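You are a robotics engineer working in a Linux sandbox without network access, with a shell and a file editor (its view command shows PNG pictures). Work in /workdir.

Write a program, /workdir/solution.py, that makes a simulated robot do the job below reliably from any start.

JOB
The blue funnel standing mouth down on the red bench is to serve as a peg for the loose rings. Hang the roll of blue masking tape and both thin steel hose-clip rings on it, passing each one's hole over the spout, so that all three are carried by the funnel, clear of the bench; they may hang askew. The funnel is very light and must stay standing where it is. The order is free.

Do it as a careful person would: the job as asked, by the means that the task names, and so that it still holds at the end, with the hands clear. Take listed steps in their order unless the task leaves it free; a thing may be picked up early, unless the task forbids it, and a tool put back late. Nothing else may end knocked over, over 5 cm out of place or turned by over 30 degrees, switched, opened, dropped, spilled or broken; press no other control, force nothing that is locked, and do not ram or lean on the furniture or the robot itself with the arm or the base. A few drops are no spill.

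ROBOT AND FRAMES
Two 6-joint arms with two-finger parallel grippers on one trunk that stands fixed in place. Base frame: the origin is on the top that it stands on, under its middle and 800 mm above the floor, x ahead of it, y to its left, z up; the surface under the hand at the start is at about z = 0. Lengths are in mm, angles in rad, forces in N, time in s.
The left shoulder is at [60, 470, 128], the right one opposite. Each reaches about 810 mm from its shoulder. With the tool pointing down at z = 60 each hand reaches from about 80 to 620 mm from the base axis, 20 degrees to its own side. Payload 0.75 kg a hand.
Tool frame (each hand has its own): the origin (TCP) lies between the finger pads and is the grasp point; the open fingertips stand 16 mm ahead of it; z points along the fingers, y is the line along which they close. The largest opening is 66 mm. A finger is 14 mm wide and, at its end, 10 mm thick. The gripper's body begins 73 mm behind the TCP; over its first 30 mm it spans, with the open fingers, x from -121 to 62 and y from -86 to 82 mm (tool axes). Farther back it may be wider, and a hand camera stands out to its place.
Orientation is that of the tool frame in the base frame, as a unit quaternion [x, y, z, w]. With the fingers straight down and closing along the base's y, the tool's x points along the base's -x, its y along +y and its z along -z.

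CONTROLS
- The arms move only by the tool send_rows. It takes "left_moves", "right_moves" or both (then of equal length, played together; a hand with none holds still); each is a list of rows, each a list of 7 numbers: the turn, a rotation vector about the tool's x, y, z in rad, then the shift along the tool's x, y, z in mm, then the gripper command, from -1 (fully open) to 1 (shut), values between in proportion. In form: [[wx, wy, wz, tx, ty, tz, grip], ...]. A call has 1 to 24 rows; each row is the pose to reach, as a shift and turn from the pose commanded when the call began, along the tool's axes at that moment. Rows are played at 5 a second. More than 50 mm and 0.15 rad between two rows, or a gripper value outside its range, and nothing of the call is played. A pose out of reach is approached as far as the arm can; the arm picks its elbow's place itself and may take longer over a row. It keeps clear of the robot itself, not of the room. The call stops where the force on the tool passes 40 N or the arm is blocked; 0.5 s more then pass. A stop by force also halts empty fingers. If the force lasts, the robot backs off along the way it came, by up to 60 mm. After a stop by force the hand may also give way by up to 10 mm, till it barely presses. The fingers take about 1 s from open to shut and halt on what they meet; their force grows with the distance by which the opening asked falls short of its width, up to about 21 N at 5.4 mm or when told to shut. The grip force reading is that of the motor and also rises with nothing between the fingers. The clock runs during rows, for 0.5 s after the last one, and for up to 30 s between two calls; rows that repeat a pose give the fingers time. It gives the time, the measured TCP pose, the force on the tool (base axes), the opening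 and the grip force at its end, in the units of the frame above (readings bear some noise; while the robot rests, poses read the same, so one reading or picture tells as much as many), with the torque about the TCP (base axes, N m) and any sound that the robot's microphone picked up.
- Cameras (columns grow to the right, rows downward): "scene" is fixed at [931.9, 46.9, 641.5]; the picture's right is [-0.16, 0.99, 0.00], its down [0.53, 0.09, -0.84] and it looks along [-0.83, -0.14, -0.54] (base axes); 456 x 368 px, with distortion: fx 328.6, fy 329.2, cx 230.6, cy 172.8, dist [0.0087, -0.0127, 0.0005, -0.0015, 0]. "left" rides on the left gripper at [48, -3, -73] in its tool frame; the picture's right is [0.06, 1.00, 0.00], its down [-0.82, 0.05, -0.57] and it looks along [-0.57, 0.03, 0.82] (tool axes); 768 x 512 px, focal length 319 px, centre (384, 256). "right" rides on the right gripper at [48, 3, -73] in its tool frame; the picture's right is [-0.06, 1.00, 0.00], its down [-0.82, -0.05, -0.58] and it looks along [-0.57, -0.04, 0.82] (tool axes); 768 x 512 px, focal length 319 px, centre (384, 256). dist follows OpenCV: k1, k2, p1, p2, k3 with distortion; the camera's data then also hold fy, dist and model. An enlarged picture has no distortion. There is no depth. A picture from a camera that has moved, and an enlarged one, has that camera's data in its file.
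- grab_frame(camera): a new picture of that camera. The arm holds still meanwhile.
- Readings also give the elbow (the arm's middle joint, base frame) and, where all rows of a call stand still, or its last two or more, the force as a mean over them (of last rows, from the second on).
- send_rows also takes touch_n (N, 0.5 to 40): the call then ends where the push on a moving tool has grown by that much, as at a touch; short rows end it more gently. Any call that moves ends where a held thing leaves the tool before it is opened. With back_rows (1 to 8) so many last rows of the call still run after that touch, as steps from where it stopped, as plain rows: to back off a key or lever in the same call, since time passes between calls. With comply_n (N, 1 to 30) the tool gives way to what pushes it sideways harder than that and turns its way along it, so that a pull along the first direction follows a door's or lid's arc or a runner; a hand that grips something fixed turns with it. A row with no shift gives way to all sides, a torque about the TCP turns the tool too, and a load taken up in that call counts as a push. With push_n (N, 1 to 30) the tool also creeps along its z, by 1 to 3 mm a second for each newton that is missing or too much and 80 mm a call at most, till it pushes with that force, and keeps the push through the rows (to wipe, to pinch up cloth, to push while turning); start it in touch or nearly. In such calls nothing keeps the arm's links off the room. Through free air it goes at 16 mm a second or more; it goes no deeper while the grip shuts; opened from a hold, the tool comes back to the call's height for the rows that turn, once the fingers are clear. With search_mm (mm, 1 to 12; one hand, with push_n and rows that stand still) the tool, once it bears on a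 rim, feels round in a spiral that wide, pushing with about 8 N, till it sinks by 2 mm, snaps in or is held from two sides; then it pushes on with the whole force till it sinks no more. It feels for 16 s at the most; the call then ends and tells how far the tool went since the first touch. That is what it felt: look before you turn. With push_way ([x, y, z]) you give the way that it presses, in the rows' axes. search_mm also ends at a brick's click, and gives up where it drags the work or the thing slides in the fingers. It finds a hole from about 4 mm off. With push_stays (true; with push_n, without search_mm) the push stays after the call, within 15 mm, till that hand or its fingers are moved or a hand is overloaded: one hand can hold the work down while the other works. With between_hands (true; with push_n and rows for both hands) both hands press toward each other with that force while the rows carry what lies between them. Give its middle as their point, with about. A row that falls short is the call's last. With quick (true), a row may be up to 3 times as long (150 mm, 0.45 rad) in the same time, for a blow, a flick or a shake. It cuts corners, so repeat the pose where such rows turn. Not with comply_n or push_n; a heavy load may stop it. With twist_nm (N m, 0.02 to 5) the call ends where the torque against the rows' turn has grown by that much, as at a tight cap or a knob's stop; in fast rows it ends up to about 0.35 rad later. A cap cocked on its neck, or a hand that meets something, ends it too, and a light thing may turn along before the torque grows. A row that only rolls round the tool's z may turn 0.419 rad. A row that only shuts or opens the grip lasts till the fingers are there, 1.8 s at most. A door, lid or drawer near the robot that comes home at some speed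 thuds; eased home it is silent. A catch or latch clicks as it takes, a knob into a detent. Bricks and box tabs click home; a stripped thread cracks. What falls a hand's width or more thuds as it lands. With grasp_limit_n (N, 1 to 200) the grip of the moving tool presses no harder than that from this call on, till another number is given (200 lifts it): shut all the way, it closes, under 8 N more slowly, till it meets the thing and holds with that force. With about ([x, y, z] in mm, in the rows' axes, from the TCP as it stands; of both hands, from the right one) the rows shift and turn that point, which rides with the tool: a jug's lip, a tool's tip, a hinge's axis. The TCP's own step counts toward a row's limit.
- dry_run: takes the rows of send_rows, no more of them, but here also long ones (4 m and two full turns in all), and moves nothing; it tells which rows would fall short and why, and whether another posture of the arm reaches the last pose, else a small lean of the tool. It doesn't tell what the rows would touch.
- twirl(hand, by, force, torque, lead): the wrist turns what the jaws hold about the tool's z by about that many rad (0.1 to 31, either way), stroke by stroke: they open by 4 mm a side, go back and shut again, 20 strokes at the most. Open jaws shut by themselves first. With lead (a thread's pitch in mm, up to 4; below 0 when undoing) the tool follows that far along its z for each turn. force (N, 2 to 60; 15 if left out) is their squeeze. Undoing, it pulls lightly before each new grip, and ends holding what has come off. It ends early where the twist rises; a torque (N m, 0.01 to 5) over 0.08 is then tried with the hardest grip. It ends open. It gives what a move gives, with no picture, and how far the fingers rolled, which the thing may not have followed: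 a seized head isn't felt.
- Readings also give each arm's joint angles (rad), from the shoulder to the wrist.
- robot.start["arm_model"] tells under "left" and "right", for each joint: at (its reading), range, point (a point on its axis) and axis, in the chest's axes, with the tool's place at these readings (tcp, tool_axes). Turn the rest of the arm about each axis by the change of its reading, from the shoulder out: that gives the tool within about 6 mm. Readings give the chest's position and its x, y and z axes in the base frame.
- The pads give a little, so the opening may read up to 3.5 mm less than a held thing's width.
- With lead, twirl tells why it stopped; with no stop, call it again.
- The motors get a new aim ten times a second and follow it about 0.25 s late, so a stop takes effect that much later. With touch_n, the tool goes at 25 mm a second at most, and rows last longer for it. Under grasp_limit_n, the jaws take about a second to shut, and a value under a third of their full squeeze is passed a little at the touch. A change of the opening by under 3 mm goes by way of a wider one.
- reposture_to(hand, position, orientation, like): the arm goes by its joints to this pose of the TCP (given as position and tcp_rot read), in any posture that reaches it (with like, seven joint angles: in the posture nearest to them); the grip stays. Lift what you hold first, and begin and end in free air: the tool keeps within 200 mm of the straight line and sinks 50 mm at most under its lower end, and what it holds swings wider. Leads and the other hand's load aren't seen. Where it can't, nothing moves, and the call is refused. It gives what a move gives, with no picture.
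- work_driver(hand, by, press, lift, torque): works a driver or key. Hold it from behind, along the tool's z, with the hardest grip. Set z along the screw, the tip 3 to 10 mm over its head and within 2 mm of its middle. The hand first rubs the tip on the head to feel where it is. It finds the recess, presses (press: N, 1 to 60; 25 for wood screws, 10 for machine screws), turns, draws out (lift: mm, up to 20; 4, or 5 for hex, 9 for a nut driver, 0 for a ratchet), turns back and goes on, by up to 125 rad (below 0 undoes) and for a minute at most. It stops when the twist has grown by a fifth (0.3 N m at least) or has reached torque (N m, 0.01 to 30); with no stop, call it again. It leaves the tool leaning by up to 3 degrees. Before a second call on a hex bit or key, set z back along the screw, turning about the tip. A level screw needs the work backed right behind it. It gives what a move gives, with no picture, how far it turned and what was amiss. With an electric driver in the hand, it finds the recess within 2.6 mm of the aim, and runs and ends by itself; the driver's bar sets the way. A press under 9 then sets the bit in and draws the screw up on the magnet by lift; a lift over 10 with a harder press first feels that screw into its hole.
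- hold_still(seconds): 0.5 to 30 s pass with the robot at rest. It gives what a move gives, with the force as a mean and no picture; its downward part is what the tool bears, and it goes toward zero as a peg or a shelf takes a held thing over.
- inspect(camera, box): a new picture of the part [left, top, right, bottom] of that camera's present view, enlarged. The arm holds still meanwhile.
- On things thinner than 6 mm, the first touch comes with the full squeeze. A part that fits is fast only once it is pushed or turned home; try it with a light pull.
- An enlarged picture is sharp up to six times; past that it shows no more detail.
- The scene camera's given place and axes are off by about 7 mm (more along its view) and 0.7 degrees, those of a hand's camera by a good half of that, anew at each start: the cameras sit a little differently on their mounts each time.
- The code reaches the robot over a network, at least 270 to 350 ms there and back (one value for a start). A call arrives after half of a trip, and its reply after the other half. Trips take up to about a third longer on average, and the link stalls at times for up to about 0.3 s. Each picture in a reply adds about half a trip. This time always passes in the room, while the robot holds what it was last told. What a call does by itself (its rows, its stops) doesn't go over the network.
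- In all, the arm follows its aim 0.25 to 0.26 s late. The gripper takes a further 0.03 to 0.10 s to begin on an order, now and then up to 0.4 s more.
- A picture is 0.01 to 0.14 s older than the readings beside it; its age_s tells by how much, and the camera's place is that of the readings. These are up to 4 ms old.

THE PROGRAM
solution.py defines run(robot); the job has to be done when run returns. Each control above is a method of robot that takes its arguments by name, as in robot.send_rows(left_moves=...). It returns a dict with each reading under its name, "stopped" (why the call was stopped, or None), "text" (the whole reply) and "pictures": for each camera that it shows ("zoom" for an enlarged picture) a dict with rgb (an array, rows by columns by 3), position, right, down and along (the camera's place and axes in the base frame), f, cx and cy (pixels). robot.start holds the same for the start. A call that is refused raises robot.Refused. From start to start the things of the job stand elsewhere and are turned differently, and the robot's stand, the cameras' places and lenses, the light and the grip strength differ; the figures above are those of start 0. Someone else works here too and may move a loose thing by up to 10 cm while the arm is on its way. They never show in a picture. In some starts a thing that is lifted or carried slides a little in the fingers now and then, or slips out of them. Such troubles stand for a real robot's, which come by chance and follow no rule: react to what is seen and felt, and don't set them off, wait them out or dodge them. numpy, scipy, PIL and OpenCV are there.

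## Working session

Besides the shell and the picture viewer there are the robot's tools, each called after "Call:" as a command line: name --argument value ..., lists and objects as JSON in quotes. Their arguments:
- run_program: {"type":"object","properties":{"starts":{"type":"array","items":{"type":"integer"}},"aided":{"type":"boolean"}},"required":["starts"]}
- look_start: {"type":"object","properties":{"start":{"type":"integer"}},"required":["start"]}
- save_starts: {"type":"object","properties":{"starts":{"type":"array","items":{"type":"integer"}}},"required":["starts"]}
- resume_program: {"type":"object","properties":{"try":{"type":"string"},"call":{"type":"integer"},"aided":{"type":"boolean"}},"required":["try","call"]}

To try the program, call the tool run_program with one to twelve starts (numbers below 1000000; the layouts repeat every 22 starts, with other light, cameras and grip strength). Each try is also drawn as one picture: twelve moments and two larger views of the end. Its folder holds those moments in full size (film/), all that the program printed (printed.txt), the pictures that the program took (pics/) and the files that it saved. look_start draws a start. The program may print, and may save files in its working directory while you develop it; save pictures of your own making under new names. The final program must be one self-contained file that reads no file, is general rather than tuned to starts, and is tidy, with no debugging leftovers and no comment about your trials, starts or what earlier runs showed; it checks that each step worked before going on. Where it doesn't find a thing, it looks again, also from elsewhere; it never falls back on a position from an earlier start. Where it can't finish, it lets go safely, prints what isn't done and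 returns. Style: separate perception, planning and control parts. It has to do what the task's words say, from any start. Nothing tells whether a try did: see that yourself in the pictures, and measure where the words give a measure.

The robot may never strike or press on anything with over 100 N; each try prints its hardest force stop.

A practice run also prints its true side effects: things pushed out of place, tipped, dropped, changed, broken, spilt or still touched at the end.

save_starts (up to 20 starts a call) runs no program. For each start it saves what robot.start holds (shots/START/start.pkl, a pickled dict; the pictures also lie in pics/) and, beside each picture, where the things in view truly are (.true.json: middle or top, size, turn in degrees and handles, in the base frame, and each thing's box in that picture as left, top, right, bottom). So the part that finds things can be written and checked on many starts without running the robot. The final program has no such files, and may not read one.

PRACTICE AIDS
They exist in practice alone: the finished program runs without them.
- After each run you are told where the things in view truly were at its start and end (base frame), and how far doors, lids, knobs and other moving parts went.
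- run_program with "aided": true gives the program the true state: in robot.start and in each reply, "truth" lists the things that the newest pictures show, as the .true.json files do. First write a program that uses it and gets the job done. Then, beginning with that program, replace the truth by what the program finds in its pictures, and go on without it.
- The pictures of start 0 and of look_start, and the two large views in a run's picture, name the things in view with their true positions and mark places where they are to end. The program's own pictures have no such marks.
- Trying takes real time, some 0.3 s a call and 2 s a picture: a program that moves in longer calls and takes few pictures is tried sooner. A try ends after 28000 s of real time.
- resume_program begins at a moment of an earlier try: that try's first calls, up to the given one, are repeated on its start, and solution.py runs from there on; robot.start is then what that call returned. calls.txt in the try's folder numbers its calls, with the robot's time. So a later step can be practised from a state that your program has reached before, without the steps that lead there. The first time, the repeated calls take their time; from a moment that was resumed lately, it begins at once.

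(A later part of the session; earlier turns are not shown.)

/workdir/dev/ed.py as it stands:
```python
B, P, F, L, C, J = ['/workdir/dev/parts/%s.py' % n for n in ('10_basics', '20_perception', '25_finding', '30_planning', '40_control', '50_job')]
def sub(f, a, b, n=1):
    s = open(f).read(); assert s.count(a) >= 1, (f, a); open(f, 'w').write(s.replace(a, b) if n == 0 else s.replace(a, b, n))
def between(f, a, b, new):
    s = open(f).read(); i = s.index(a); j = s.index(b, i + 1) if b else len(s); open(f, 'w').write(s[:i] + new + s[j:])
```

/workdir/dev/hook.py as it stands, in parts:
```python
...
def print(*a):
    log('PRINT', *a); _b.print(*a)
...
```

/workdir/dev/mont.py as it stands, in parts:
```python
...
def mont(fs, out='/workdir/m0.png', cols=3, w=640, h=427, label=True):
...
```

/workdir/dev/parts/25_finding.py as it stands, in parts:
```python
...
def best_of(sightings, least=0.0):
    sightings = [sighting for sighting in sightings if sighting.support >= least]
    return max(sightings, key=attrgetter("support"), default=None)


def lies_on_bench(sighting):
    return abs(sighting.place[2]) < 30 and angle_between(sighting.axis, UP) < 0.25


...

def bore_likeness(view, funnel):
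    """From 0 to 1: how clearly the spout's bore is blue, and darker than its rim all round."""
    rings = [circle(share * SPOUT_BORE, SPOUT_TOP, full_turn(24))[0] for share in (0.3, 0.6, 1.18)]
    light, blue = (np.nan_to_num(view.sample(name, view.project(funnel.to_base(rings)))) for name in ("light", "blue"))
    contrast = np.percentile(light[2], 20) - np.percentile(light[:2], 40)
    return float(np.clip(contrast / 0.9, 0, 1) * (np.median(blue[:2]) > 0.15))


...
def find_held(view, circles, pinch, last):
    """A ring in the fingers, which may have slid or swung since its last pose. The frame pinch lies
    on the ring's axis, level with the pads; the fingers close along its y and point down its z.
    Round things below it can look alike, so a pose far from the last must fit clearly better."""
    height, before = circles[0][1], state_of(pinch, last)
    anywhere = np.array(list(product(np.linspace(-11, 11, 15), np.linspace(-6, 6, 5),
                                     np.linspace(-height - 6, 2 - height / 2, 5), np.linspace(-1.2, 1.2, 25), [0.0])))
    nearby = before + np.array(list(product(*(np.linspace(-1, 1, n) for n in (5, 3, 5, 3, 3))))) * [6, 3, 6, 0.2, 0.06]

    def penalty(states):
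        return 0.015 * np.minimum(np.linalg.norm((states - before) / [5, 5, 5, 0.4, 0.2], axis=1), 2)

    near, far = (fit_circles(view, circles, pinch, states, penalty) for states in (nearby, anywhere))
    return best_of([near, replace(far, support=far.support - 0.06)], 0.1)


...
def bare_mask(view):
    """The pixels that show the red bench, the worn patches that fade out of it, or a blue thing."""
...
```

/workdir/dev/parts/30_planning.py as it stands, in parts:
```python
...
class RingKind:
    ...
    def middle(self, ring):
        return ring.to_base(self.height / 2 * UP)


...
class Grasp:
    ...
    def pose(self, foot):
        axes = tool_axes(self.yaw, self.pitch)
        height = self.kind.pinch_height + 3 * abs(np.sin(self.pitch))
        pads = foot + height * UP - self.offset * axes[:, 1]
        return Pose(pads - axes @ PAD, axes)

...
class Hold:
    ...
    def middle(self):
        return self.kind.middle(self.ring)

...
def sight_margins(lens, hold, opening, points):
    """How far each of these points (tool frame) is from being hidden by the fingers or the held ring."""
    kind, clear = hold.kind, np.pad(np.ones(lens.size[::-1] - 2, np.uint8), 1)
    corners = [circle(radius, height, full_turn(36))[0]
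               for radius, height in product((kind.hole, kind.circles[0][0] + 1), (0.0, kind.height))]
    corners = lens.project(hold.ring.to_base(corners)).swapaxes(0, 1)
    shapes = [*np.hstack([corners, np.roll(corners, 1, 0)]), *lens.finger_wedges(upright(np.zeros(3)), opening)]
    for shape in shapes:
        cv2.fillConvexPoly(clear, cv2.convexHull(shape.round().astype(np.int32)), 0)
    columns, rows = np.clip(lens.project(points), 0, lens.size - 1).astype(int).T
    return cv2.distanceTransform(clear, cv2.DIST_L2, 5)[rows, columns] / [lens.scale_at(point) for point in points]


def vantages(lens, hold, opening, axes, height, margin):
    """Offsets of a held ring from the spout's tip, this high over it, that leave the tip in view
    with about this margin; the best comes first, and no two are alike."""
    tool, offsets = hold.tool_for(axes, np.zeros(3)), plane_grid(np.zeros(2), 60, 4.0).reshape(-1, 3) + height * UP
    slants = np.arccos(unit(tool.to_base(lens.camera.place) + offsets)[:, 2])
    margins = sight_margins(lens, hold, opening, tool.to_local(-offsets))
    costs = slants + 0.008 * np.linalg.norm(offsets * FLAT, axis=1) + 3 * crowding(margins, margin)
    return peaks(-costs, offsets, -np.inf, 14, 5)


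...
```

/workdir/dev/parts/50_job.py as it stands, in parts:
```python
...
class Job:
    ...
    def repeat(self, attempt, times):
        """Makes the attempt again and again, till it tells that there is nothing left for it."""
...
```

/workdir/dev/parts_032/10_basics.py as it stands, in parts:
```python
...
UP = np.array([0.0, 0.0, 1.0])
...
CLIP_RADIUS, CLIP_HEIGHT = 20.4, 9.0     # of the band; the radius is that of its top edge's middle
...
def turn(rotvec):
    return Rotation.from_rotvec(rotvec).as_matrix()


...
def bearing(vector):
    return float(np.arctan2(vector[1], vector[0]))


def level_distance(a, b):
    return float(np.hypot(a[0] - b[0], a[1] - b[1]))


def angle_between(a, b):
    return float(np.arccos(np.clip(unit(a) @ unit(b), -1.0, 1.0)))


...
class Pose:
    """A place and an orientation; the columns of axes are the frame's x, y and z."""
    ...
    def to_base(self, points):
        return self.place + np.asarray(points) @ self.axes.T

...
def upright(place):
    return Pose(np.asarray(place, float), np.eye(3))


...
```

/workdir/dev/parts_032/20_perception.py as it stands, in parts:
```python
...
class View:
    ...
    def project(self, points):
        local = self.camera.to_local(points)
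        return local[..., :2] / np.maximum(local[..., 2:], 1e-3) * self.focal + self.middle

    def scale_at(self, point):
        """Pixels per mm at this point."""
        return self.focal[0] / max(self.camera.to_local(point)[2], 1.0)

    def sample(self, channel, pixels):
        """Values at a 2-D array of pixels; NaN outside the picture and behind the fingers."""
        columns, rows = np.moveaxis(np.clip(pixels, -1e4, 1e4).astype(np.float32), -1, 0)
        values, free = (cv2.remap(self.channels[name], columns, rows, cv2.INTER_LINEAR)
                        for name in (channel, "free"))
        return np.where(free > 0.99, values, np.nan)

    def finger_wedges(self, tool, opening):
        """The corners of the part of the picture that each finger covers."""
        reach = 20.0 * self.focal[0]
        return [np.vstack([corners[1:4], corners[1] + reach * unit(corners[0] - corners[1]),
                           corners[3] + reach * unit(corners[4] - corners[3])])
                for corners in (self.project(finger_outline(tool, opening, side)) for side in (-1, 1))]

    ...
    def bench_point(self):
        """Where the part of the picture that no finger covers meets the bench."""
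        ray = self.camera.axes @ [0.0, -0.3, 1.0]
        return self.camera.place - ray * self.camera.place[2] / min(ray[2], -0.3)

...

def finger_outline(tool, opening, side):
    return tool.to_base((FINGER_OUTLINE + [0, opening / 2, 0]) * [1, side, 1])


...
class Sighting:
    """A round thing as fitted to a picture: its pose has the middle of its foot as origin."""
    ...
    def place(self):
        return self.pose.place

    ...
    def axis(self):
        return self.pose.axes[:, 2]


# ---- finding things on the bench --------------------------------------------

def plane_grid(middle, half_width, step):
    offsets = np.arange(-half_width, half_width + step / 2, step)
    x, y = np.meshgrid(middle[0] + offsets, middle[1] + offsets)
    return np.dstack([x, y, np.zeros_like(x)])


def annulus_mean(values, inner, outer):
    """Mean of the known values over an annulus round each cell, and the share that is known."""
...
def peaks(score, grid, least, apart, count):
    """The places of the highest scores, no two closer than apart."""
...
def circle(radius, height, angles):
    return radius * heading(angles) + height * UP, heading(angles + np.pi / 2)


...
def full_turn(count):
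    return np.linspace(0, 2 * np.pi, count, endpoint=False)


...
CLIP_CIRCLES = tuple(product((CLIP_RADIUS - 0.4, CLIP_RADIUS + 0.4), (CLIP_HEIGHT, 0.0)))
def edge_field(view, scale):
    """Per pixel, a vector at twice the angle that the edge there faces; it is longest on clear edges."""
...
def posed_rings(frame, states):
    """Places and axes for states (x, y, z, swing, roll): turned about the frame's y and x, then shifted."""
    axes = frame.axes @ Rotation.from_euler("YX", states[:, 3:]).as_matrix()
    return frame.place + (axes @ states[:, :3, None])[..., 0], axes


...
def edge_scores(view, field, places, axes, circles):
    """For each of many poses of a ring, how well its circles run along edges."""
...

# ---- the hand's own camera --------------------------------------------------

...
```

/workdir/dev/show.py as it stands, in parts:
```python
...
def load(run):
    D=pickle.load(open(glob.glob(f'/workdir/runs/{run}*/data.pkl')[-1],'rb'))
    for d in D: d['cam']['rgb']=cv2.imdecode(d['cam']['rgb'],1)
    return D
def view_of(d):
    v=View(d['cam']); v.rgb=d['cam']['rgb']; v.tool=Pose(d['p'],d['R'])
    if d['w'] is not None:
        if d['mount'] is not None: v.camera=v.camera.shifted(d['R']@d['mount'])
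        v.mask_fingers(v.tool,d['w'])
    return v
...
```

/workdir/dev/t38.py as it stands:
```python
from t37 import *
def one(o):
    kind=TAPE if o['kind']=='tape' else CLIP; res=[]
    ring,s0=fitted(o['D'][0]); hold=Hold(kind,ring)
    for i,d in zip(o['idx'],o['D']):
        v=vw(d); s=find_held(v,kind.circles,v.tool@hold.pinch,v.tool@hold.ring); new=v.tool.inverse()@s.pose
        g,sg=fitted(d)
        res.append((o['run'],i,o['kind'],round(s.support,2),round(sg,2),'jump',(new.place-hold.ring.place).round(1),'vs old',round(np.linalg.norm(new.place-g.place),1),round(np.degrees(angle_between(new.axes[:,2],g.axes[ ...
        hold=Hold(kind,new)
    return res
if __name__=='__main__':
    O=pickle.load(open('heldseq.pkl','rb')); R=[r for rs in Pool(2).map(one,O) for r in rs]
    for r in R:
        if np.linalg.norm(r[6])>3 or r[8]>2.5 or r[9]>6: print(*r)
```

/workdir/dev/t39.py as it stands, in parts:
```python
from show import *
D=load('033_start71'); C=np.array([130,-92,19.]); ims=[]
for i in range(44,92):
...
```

View /workdir/m0.png

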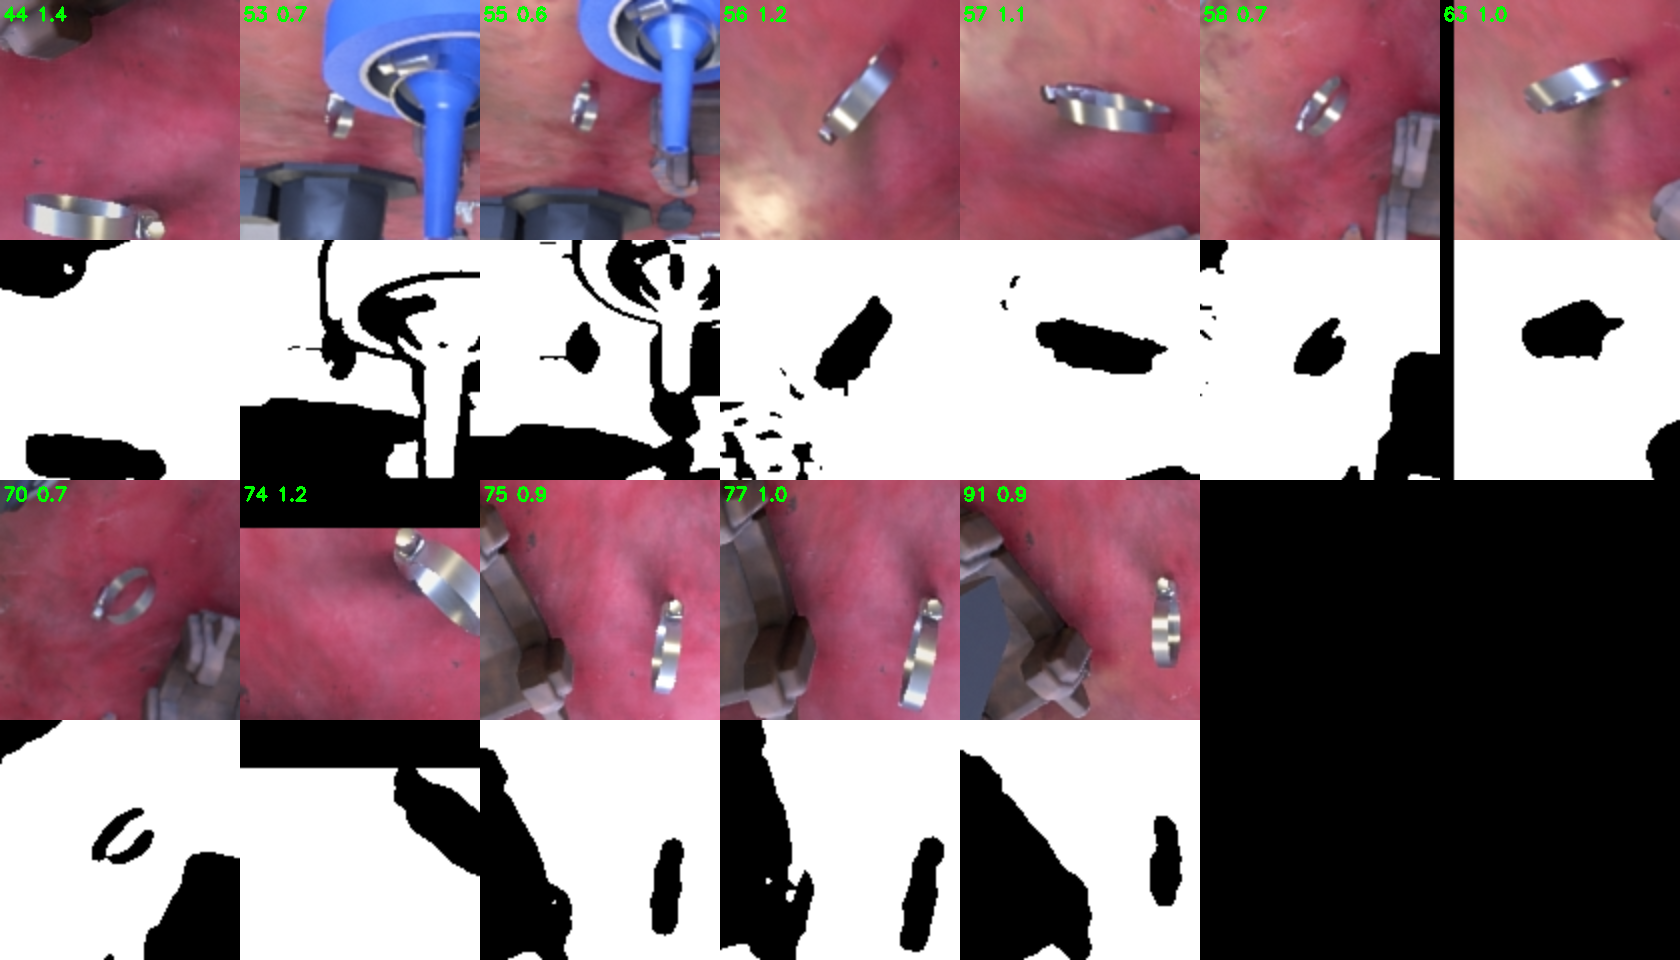

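```bash
cd /workdir/dev; cat /tmp/t38.out; pgrep -f t38.py | wc -l; cat > tilt.py <<'E'
from show import *
def fit_circles(view, circles, frame, states, penalty, passes=((0.8, 0.0), (0.6, 1.0), (0.4, 0.5), (0.2, 0.3))):
    scale, bounds = view.scale_at(frame.place), (states.min(0), states.max(0))
    edges = edge_field(view, scale)
    steps = np.array(list(product((-1, 0, 1), repeat=5))) * [0.8, 1.2, 1.2, 0.05, 0.05]
    for blur, stride in passes:
        if stride:
            states = np.unique(np.clip(np.vstack(states[:, None] + stride * steps), *bounds).round(3), axis=0)
        scores = edge_scores(view, cv2.GaussianBlur(edges, (0, 0), blur * scale), *posed_rings(frame, states), circles)
        best = np.argsort(penalty(states) - scores)[:25]
        states, scores = states[best], scores[best]
    places, axes = posed_rings(frame, states)
    return Sighting(Pose(places[0], axes[0]), scores[0])

def lumps(view, middle, half_width, step=2.0):
    grid = plane_grid(middle, half_width + 45, step) + middle[2] * UP
    view.channels["bare"] = bare_mask(view).astype(np.float32)
    covered = 1 - view.sample("bare", view.project(grid))
    (inside, known), (around, _) = annulus_mean(covered, 0, 24 / step), annulus_mean(covered, 32 / step, 44 / step)
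    return peaks(np.where(known > 0.6, inside - 1.5*around, 0.0), grid, 0.1, 30, 4)

def fit_tilted(view, place):
    frame = Pose(place, turn([np.pi / 2, 0, 0]))
    turns = np.array(list(product(full_turn(20), (0.0, -0.4, -0.8, -1.15))))
    shifts = (plane_grid(np.zeros(2), 12, 3.0).reshape(-1, 3)) @ frame.axes
    shifts = shifts @ Rotation.from_euler("YX", turns).as_matrix() - CLIP_HEIGHT / 2 * UP
    states = np.hstack([np.vstack(shifts), np.repeat(turns, shifts.shape[1], 0)])
    return fit_circles(view, CLIP_CIRCLES, frame, states, lambda s: 0, ((1.5, 0.0), (1.1, 2.0), (0.8, 1.5), (0.6, 1.0), (0.4, 0.5), (0.2, 0.3)))

if __name__=='__main__':
    D=load('033_start71'); C=np.array([130,-92,19.]); ims=[]
    for i in (44,56,57,58,63,70,74,75,77,91,59,60,62,64):
        v=view_of(D[i]); t=time.time(); im=v.rgb.copy(); out=[]
        for p in lumps(v,v.bench_point()+20*UP,260):
            s=fit_tilted(v,p); out.append(('T' if level_distance(p,C)<50 else 'f',p[:2].astype(int).tolist(),round(s.support,2),int(np.degrees(angle_between(s.axis,UP))),int(np.degrees(bearing(s.axis))),int(s.place[2])))
        print(i,round(time.time()-t,1),*out)
E
python3 tilt.py
```

```text
4
44 7.2 ('f', [179, -74], np.float64(0.18), 37, -157, 13) ('f', [161, 63], np.float64(0.36), 58, 49, 8) ('T', [101, -68], np.float64(0.29), 78, 156, 10) ('f', [79, -344], np.float64(0.19), 54, -120, 15)
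56 4.6 ('f', [509, -408], np.float64(0.28), 26, -73, 11) ('f', [199, -294], np.float64(0.28), 55, 93, 21) ('f', [195, -382], np.float64(0.19), 59, 90, 24) ('f', [197, -264], np.float64(0.28), 55, 94, 24)
57 4.6 ('f', [203, -90], np.float64(0.35), 88, 5, 14) ('f', [65, -148], np.float64(0.18), 59, -59, 9) ('T', [125, -80], np.float64(0.21), 83, -22, 12) ('f', [211, -156], np.float64(0.24), 90, 6, 15)
58 4.5 ('f', [19, -77], np.float64(0.19), 49, -129, 19) ('T', [123, -81], np.float64(0.27), 73, -17, 13) ('f', [271, 70], np.float64(0.26), 55, -30, 27) ('f', [33, -9], np.float64(0.33), 84, 170, 12)
63 4.6 ('T', [123, -69], np.float64(0.25), 86, 149, 18) ('f', [209, 66], np.float64(0.31), 77, -61, 11) ('f', [193, -215], np.float64(0.17), 81, -114, 17) ('f', [527, -127], np.float64(0.42), 88, 31, 18)
70 7.5 ('T', [126, -90], np.float64(0.3), 37, 12, 21) ('f', [-51, -166], np.float64(0.39), 71, -24, 11) ('f', [202, -94], np.float64(0.32), 80, 25, 18) ('f', [204, 141], np.float64(0.19), 84, -90, 13)
74 9.2 ('f', [191, -378], np.float64(0.23), 50, 74, 12) ('f', [185, -232], np.float64(0.25), 24, 98, 8) ('T', [103, -60], np.float64(0.3), 88, 157, 19) ('f', [195, -282], np.float64(0.23), 28, 93, 16)
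75 9.3 ('f', [158, 82], np.float64(0.34), 50, 57, 11) ('f', [168, 160], np.float64(0.27), 43, 66, 12) ('f', [168, -235], np.float64(0.25), 25, 150, 16) ('f', [174, -265], np.float64(0.25), 64, -82, 20)
77 7.1 ('f', [154, -243], np.float64(0.26), 24, -160, 9) ('f', [-27, -15], np.float64(0.22), 49, 110, 12) ('f', [160, -291], np.float64(0.23), 24, 152, 17) ('T', [96, -59], np.float64(0.33), 78, 159, 25)
91 9.8 ('f', [150, 71], np.float64(0.35), 49, 54, 11) ('f', [178, -146], np.float64(0.25), 87, 91, 14) ('f', [148, -232], np.float64(0.27), 66, -11, 11) ('f', [156, -278], np.float64(0.21), 28, 146, 22)
59 10.1 ('f', [211, 24], np.float64(0.28), 59, -108, 11) ('f', [271, 68], np.float64(0.26), 52, -17, 12) ('f', [209, 394], np.float64(0.25), 88, -36, 13) ('f', [25, 40], np.float64(0.32), 84, 175, 24)
60 11.2 ('f', [435, 506], np.float64(0.23), 84, -126, 23) ('f', [251, 48], np.float64(0.29), 59, -28, 17) ('f', [449, 210], np.float64(0.48), 50, -47, 13) ('f', [185, 74], np.float64(0.28), 69, 113, 25)
62 7.4 ('f', [432, 506], np.float64(0.22), 39, 90, 11) ('f', [190, 394], np.float64(0.39), 77, 172, 14) ('f', [94, 398], np.float64(0.23), 81, 116, 11) ('f', [204, 152], np.float64(0.22), 49, -86, 11)
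64 4.9 ('f', [441, 520], np.float64(0.19), 25, -115, 17) ('f', [617, 84], np.float64(0.22), 55, -90, 9) ('f', [445, 220], np.float64(0.44), 67, -52, 13) ('f', [467, 456], np.float64(0.38), 82, -26, 26)
```

```bash
cd /workdir/dev; cat > /tmp/e.py <<'E'
from ed import *
f='/workdir/dev/tilt.py'
sub(f,"inside - 1.5*around, 0.0), grid, 0.1, 30, 4)","inside - 4*around-2*np.maximum(inside-0.6,0), 0.0), grid, 0.08, 30, 4)")
sub(f,"if __name__",'''def band_likeness(view, ring):
    band = np.ones(view.size[::-1], np.uint8)
    edges = view.project(ring.to_base([circle(CLIP_RADIUS, h, full_turn(36))[0] for h in (0, CLIP_HEIGHT)])).swapaxes(0, 1)
    for quad in np.hstack([edges, np.roll(edges, 1, 0)]):
        cv2.fillConvexPoly(band, cv2.convexHull(quad.round().astype(np.int32)), 0)
    distance = cv2.distanceTransform(band, cv2.DIST_L2, 5) / view.scale_at(ring.place)
    seen = view.channels["free"] > 0
    bare = view.channels["bare"]
    return bare[seen & (distance > 2.5) & (distance < 14)].mean() - bare[seen & (distance == 0)].mean()

if __name__''')
sub(f,"round(s.support,2),","round(float(s.support),2),round(float(band_likeness(v,s.pose)),2),")
E
PYTHONPATH=. python3 /tmp/e.py; python3 tilt.py;  cat /tmp/t38.out
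```

```text
44 4.5 ('T', [101, -68], 0.29, -0.27, 78, 156, 10) ('T', [165, -62], 0.18, -0.05, 37, -157, 12) ('f', [161, 61], 0.36, -0.03, 58, 49, 8)
56 4.9 ('T', [131, -88], 0.22, 0.77, 86, -26, 26) ('f', [259, -330], 0.25, 0.43, 37, -108, 19) ('f', [93, -154], 0.13, 0.4, 24, 151, 8) ('f', [407, -326], 0.39, 0.75, 42, -11, 11)
57 4.1 ('f', [67, -150], 0.18, 0.5, 59, -59, 8) ('T', [121, -80], 0.21, -0.22, 83, -22, 12) ('f', [353, 179], 0.44, 0.76, 62, -9, 11)
58 5.3 ('T', [123, -81], 0.27, 0.72, 73, -17, 13) ('f', [275, 68], 0.26, -0.32, 55, -30, 25) ('f', [209, 34], 0.3, 0.74, 71, -115, 11) ('f', [191, 160], 0.29, 0.63, 73, -69, 11)
63 4.6 ('T', [123, -67], 0.26, 0.53, 85, 149, 16) ('f', [393, -149], 0.31, 0.67, 85, 10, 13) ('f', [213, 54], 0.33, 0.46, 79, -57, 16) ('f', [349, 206], 0.45, 0.81, 82, -10, 14)
70 3.9 ('T', [126, -90], 0.3, 0.73, 37, 12, 21) ('f', [206, 141], 0.19, 0.52, 84, -90, 13) ('f', [342, 171], 0.43, 0.75, 45, -12, 12) ('f', [180, 57], 0.27, 0.29, 89, -126, 22)
74 4.8 ('T', [103, -60], 0.3, 0.9, 88, 157, 19) ('f', [171, 69], 0.38, 0.09, 65, 48, 10) ('f', [309, -202], 0.33, -0.23, 65, 0, 14) ('f', [389, -176], 0.38, 0.61, 57, 7, 10)
75 4.1 ('T', [100, -53], 0.21, -0.24, 79, 159, 10) ('f', [170, 148], 0.3, 0.1, 43, 67, 22) ('f', [368, -175], 0.44, 0.6, 51, 4, 18) ('f', [276, -199], 0.28, 0.27, 87, 94, 16)
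77 4.6 ('f', [-31, -17], 0.22, -0.27, 49, 110, 11) ('T', [96, -59], 0.33, 0.88, 78, 159, 25) ('f', [356, -305], 0.41, 0.57, 47, -9, 12) ('f', [42, -15], 0.14, 0.21, 76, 29, 25)
91 4.5 ('T', [92, -60], 0.17, -0.28, 87, -30, 13) ('f', [218, -330], 0.24, -0.04, 67, 23, 13) ('f', [334, -174], 0.36, 0.66, 44, 2, 21) ('f', [104, 135], 0.26, 0.49, 86, 155, 17)
59 2.4 ('f', [181, 144], 0.24, 0.02, 65, -72, 12) ('f', [211, 22], 0.28, 0.75, 59, -108, 11)
60 5.0 ('f', [253, 52], 0.29, 0.64, 60, -27, 12) ('f', [443, 212], 0.48, 0.52, 50, -47, 19) ('f', [199, 160], 0.3, 0.57, 62, -80, 17) ('f', [185, 74], 0.28, -0.34, 69, 113, 25)
62 2.3 ('f', [204, 160], 0.22, -0.05, 55, -69, 21) ('f', [144, 136], 0.26, 0.36, 74, -38, 11)
64 0.2
024_start11 25 clip 0.36 0.36 jump [-2.3  0.7  6.5] vs old 0.6 1
024_start11 26 clip 0.36 0.37 jump [-5.5 -0.4  2. ] vs old 9.8 2
024_start11 27 clip 0.35 0.38 jump [ 0.5 -0.9 -0.8] vs old 9.2 5
030_start48 32 clip 0.37 0.37 jump [ 3.4 -0.1  0.1] vs old 0.1 1
030_start63 22 tape 0.21 0.3 jump [-1.5  0.1 13.2] vs old 0.5 1
030_start63 70 clip 0.4 0.4 jump [-3.6 -0.1  4.1] vs old 0.1 1
030_start64 30 tape 0.26 0.27 jump [-0.3  0.1  5. ] vs old 0.3 0
030_start64 60 clip 0.3 0.28 jump [-0.3  0.   0.4] vs old 14.8 5
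031_start45 53 clip 0.32 0.32 jump [-0.9  0.2  3.1] vs old 0.2 1
031_start50 29 clip 0.32 0.31 jump [-0. -0. -0.] vs old 16.7 7
031_start53 39 tape 0.23 0.23 jump [-0.2  0.5  6. ] vs old 0.4 0
031_start53 41 tape 0.25 0.24 jump [0.3 0.4 5.1] vs old 0.3 1
032_start58 41 clip 0.3 0.34 jump [-3.3 -3.1  1.8] vs old 0.8 2
033_start67 52 clip 0.31 0.31 jump [-1.2  0.   3.5] vs old 0.6 5
033_start68 30 tape 0.24 0.25 jump [-0.8 -0.2  4.6] vs old 0.2 1
033_start70 53 clip 0.32 0.3 jump [-0.   0.   0.2] vs old 11.6 7
033_start72 18 tape 0.24 0.24 jump [-0.8  0.3  5.6] vs old 0.5 1
033_start75 35 clip 0.37 0.37 jump [ 5.7 -0.2 -0.2] vs old 0.4 0
033_start77 34 clip 0.35 0.35 jump [ 0.2 -0.  -0.3] vs old 15.9 9
033_start77 35 clip 0.31 0.26 jump [ 0.8 -0.  -0.4] vs old 18.8 11
033_start77 347 clip 0.33 0.33 jump [ 2.9 -1.7  5.2] vs old 1.5 5
```

```bash
cd /workdir; python3 dev/show.py 024_start11 24-27 4
```

```text
(no output)
```

View /workdir/m0.png

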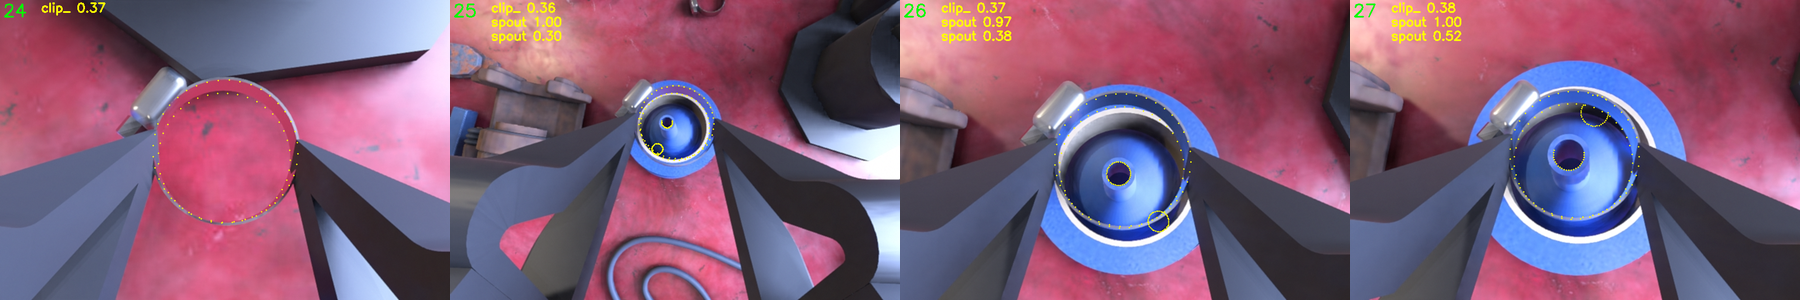

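```bash
cd /workdir/dev; cat > /tmp/e.py <<'E'
from ed import *
between(P,'def fit_circles(','# ---- the hand','''def fit_circles(view, circles, frame, states, penalty, coarse=False):
    """The ring whose circles lie best on edges, less the penalty of its state; it is sought from
    the given states on, within their bounds."""
    scale, bounds = view.scale_at(frame.place), (states.min(0), states.max(0))
    edges = edge_field(view, scale)
    steps = np.array(list(product((-1, 0, 1), repeat=5))) * [0.8, 1.2, 1.2, 0.05, 0.05]
    for blur, stride in ((1.5, 2.0), (1.1, 1.5)) * coarse + ((0.8, 1.0), (0.6, 0.5), (0.4, 0.3), (0.2, 0.0)):
        field = cv2.GaussianBlur(edges, (0, 0), blur * scale)
        scores = edge_scores(view, field, *posed_rings(frame, states), circles) - penalty(states)
        best = states[np.argsort(-scores)[:25]]
        states = np.unique(np.clip(np.vstack(best[:, None] + stride * steps), *bounds).round(3), axis=0)
    places, axes = posed_rings(frame, best)
    return Sighting(Pose(places[0], axes[0]), scores.max())


''')
sub(F,"return 0.015 * np.minimum(","return 0.03 * np.minimum(")
sub(F,'''    near, far = (fit_circles(view, circles, pinch, states, penalty) for states in (nearby, anywhere))
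    return best_of([near, replace(far, support=far.support - 0.06)], 0.1)
''','''    return best_of((fit_circles(view, circles, pinch, states, penalty) for states in (nearby, anywhere)), 0.09)
''')
E
PYTHONPATH=. python3 /tmp/e.py; cat > tilt.py <<'E'
from show import *
def lumps(view, middle, half_width, step=1.5):
    grid = plane_grid(middle, half_width + 35, step) + middle[2] * UP
    covered = (view.sample("bare", view.project(grid)) < 0.5).astype(np.uint8)
    covered = cv2.morphologyEx(cv2.morphologyEx(covered, cv2.MORPH_OPEN, np.ones((2, 2))), cv2.MORPH_CLOSE, np.ones((7, 7)))
    shapes = cv2.findContours(covered, cv2.RETR_LIST, cv2.CHAIN_APPROX_NONE)[0]
    return [grid[int(row), int(column)] for (column, row), radius in map(cv2.minEnclosingCircle, shapes) if 16 < radius * step < 38]

def fit_tilted(view, place):
    frame = Pose(place, turn([np.pi / 2, 0, 0]))
    turns = np.array(list(product(full_turn(20), (0.0, -0.4, -0.8, -1.15))))
    shifts = (plane_grid(np.zeros(2), 12, 3.0).reshape(-1, 3)) @ frame.axes
    shifts = shifts @ Rotation.from_euler("YX", turns).as_matrix() - CLIP_HEIGHT / 2 * UP
    states = np.hstack([np.vstack(shifts), np.repeat(turns, shifts.shape[1], 0)])
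    band = circle(CLIP_RADIUS, CLIP_HEIGHT / 2, full_turn(36))[0]
    def penalty(states):
        places, axes = posed_rings(frame, states)
        return 0.3 * np.nan_to_num(view.sample("bare", view.project(places[:, None] + band @ axes.swapaxes(1, 2))), nan=0.5).mean(1)
    return fit_circles(view, CLIP_CIRCLES, frame, states, penalty, True)

def band_likeness(view, ring):
    band = np.ones(view.size[::-1], np.uint8)
    edges = view.project(ring.to_base([circle(CLIP_RADIUS, h, full_turn(36))[0] for h in (0, CLIP_HEIGHT)])).swapaxes(0, 1)
    for quad in np.hstack([edges, np.roll(edges, 1, 0)]):
        cv2.fillConvexPoly(band, cv2.convexHull(quad.round().astype(np.int32)), 0)
    distance = cv2.distanceTransform(band, cv2.DIST_L2, 5) / view.scale_at(ring.place)
    seen = view.channels["free"] > 0
    bare = view.channels["bare"]
    return bare[seen & (distance > 2.5) & (distance < 14)].mean() - bare[seen & (distance == 0)].mean()

if __name__=='__main__':
    D=load('033_start71'); C=np.array([130,-92,19.]); ims=[]
    for i in (44,56,57,58,63,70,74,75,77,91,59,60,62,64):
        v=view_of(D[i]); t=time.time(); im=v.rgb.copy(); out=[]; v.channels["bare"] = bare_mask(v).astype(np.float32)
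        for p in lumps(v,v.bench_point()+20*UP,260):
            s=fit_tilted(v,p); out.append(('T' if level_distance(p,C)<50 else 'f',p[:2].astype(int).tolist(),round(float(s.support),2),round(float(band_likeness(v,s.pose)),2),int(np.degrees(angle_between(s.axis,UP))),int(np.degrees(bearing(s.axis))),int(s.place[2])))
        print(i,round(time.time()-t,1),len(out),*[o for o in out if o[0]=='T' or o[2]>0.15 and o[3]>0.4])
E
(OMP_NUM_THREADS=1 timeout 3000 python3 t38.py > /tmp/t38.out 2>&1 &) ; python3 tilt.py
```

```text
44 2.6 1 ('T', [98, -69], 0.23, 0.89, 87, 156, 13)
56 10.3 4 ('f', [420, 95], 0.4, 0.64, 57, -41, 18) ('T', [132, -81], 0.2, 0.95, 86, -26, 20)
57 7.2 2 ('T', [126, -76], 0.15, 0.54, 82, -22, 12)
58 7.2 3 ('f', [413, 168], 0.47, 0.8, 54, -50, 10) ('f', [202, 147], 0.28, 0.64, 73, -70, 12) ('T', [124, -77], 0.27, 0.71, 72, -18, 12)
63 14.1 4 ('T', [138, -68], 0.14, 0.56, 85, 149, 16) ('f', [396, -152], 0.32, 0.88, 79, 4, 12)
70 3.7 2 ('f', [181, 49], 0.18, 0.48, 88, 50, 18) ('T', [124, -85], 0.26, 0.69, 65, -9, 13)
74 2.5 2 ('T', [113, -58], 0.3, 0.9, 88, 157, 21)
75 3.6 3 ('f', [380, 137], 0.31, 0.62, 74, -26, 29) ('T', [102, -54], 0.2, 0.89, 87, 156, 17) ('f', [366, -172], 0.44, 0.6, 52, 4, 17)
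77 6.6 4 ('T', [96, -58], 0.32, 0.88, 79, 159, 23) ('f', [357, -302], 0.39, 0.59, 47, -10, 11)
91 4.5 3 ('f', [327, 133], 0.35, 0.58, 44, 4, 10) ('T', [93, -59], 0.28, 0.83, 85, -27, 23)
59 3.5 2
60 0.1 0
62 0.1 0
64 0.2 0
```

```bash
cd /workdir/dev; cat > t40.py <<'E'
from tilt import *
D=load('033_start71'); ims=[]
for i,c in ((56,(420,95)),(58,(413,168)),(58,(202,147)),(63,(396,-152)),(75,(380,137)),(75,(366,-172)),(77,(357,-302)),(91,(327,133))):
    v=view_of(D[i]); v.channels["bare"] = bare_mask(v).astype(np.float32); C=np.array([*c,20.]); s=fit_tilted(v,C)
    x,y=v.project(C).astype(int); pad=cv2.copyMakeBorder(v.rgb,50,50,50,50,0); m=cv2.copyMakeBorder((bare_mask(v)*255).astype(np.uint8),50,50,50,50,0)
    a=cv2.resize(pad[y:y+100,x:x+100],(200,200)); b=cv2.cvtColor(cv2.resize(m[y:y+100,x:x+100],(200,200)),cv2.COLOR_GRAY2RGB)
    for h in (0,9):
        for p in v.project(s.pose.to_base(circle(20.4,h,full_turn(30))[0])): cv2.circle(b,tuple(((p-[x,y]+50)*2).astype(int).tolist()),1,(255,0,0))
    cv2.putText(a,'%d %.1f'%(i,v.scale_at(C)),(3,20),0,0.6,(0,255,0),2); ims.append(np.vstack([a,b]))
mont(ims,cols=8,w=200,h=400)
E
python3 t40.py
```

```text
(no output)
```

View /workdir/m0.png

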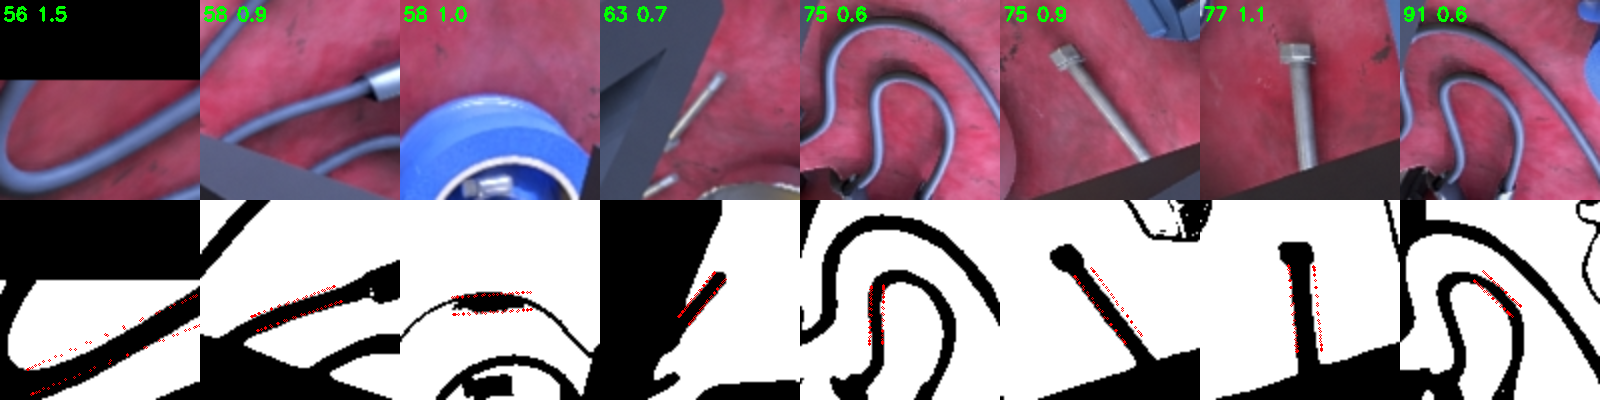

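```bash
cd /workdir/dev; cat /tmp/t38.out; cat > /tmp/e.py <<'E'
from ed import *
sub(P,'''        return self.pose.axes[:, 2]

''','''        return self.pose.axes[:, 2]

    @property
    def tilted(self):
        """Whether it leans more than the hand's own error can make it seem to."""
        return angle_between(self.axis, UP) > 0.25

''')
sub(P,'''def finger_outline(''','''def ring_facets(view, ring, radii, height):
    """The corners, in the picture, of short pieces of a ring."""
    corners = [circle(radius, level, full_turn(36))[0] for radius, level in product(radii, (0.0, height))]
    corners = view.project(ring.to_base(corners)).swapaxes(0, 1)
    return np.hstack([corners, np.roll(corners, 1, 0)])


def distance_from(view, shapes):
    """Per pixel, how many pixels away the nearest of these convex shapes, or the picture's edge, is."""
    clear = np.pad(np.ones(view.size[::-1] - 2, np.uint8), 1)
    for shape in shapes:
        cv2.fillConvexPoly(clear, cv2.convexHull(shape.round().astype(np.int32)), 0)
    return cv2.distanceTransform(clear, cv2.DIST_L2, 5)


def finger_outline(''')
between(L,"    kind, clear = hold.kind, np.pad(","def vantages(",'''    kind = hold.kind
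    shapes = [*ring_facets(lens, hold.ring, (kind.hole, kind.circles[0][0] + 1), kind.height),
              *lens.finger_wedges(upright(np.zeros(3)), opening)]
    columns, rows = np.clip(lens.project(points), 0, lens.size - 1).astype(int).T
    return distance_from(lens, shapes)[rows, columns] / [lens.scale_at(point) for point in points]


''')
sub(F,"angle_between(sighting.axis, UP) < 0.25","not sighting.tilted")
sub(F,'''def bore_likeness(''','''def small_lumps(view, middle, half_width, step=1.5):
    """Places at the height of middle where something about as long as a clip has bare bench all round."""
    grid = plane_grid(middle, half_width + 45, step) + middle[2] * UP
    covered = (np.nan_to_num(view.sample("bare", view.project(grid))) < 0.5).astype(np.uint8)
    covered = cv2.morphologyEx(covered, cv2.MORPH_OPEN, np.ones((2, 2)))
    covered = cv2.morphologyEx(covered, cv2.MORPH_CLOSE, np.ones((5, 5)))
    circles = map(cv2.minEnclosingCircle, cv2.findContours(covered, cv2.RETR_LIST, cv2.CHAIN_APPROX_NONE)[0])
    return [grid[int(row), int(column)] for (column, row), radius in circles if 16 < radius * step < 38]


def fit_tilted_clip(view, place):
    """The clip, on its edge or leaning, that fits best with its middle near this place. Its support
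    is how much more of the bench is hidden where its band should be than round about."""
    frame, band = Pose(place, turn([np.pi / 2, 0, 0])), circle(CLIP_RADIUS, CLIP_HEIGHT / 2, full_turn(36))[0]
    turns = np.array(list(product(full_turn(20), (0.1, -0.3, -0.7, -1.1))))
    shifts = plane_grid(np.zeros(2), 12, 3.0).reshape(-1, 3) @ frame.axes @ Rotation.from_euler("YX", turns).as_matrix()
    states = np.hstack([np.vstack(shifts) - CLIP_HEIGHT / 2 * UP, np.repeat(turns, shifts.shape[1], 0)])

    def penalty(others):
        places, axes = posed_rings(frame, others)
        bare = view.sample("bare", view.project(places[:, None] + band @ axes.swapaxes(1, 2)))
        return 0.3 * np.nan_to_num(bare, nan=0.5).mean(1)

    clip = fit_circles(view, CLIP_CIRCLES, frame, states, penalty, coarse=True).pose
    away = distance_from(view, ring_facets(view, clip, [CLIP_RADIUS], CLIP_HEIGHT)) / view.scale_at(place)
    near = distance_from(view, [view.project(clip.to_base(band))], ) 
    return clip


def bore_likeness(''')
E
echo
```

```text
(no output)
```

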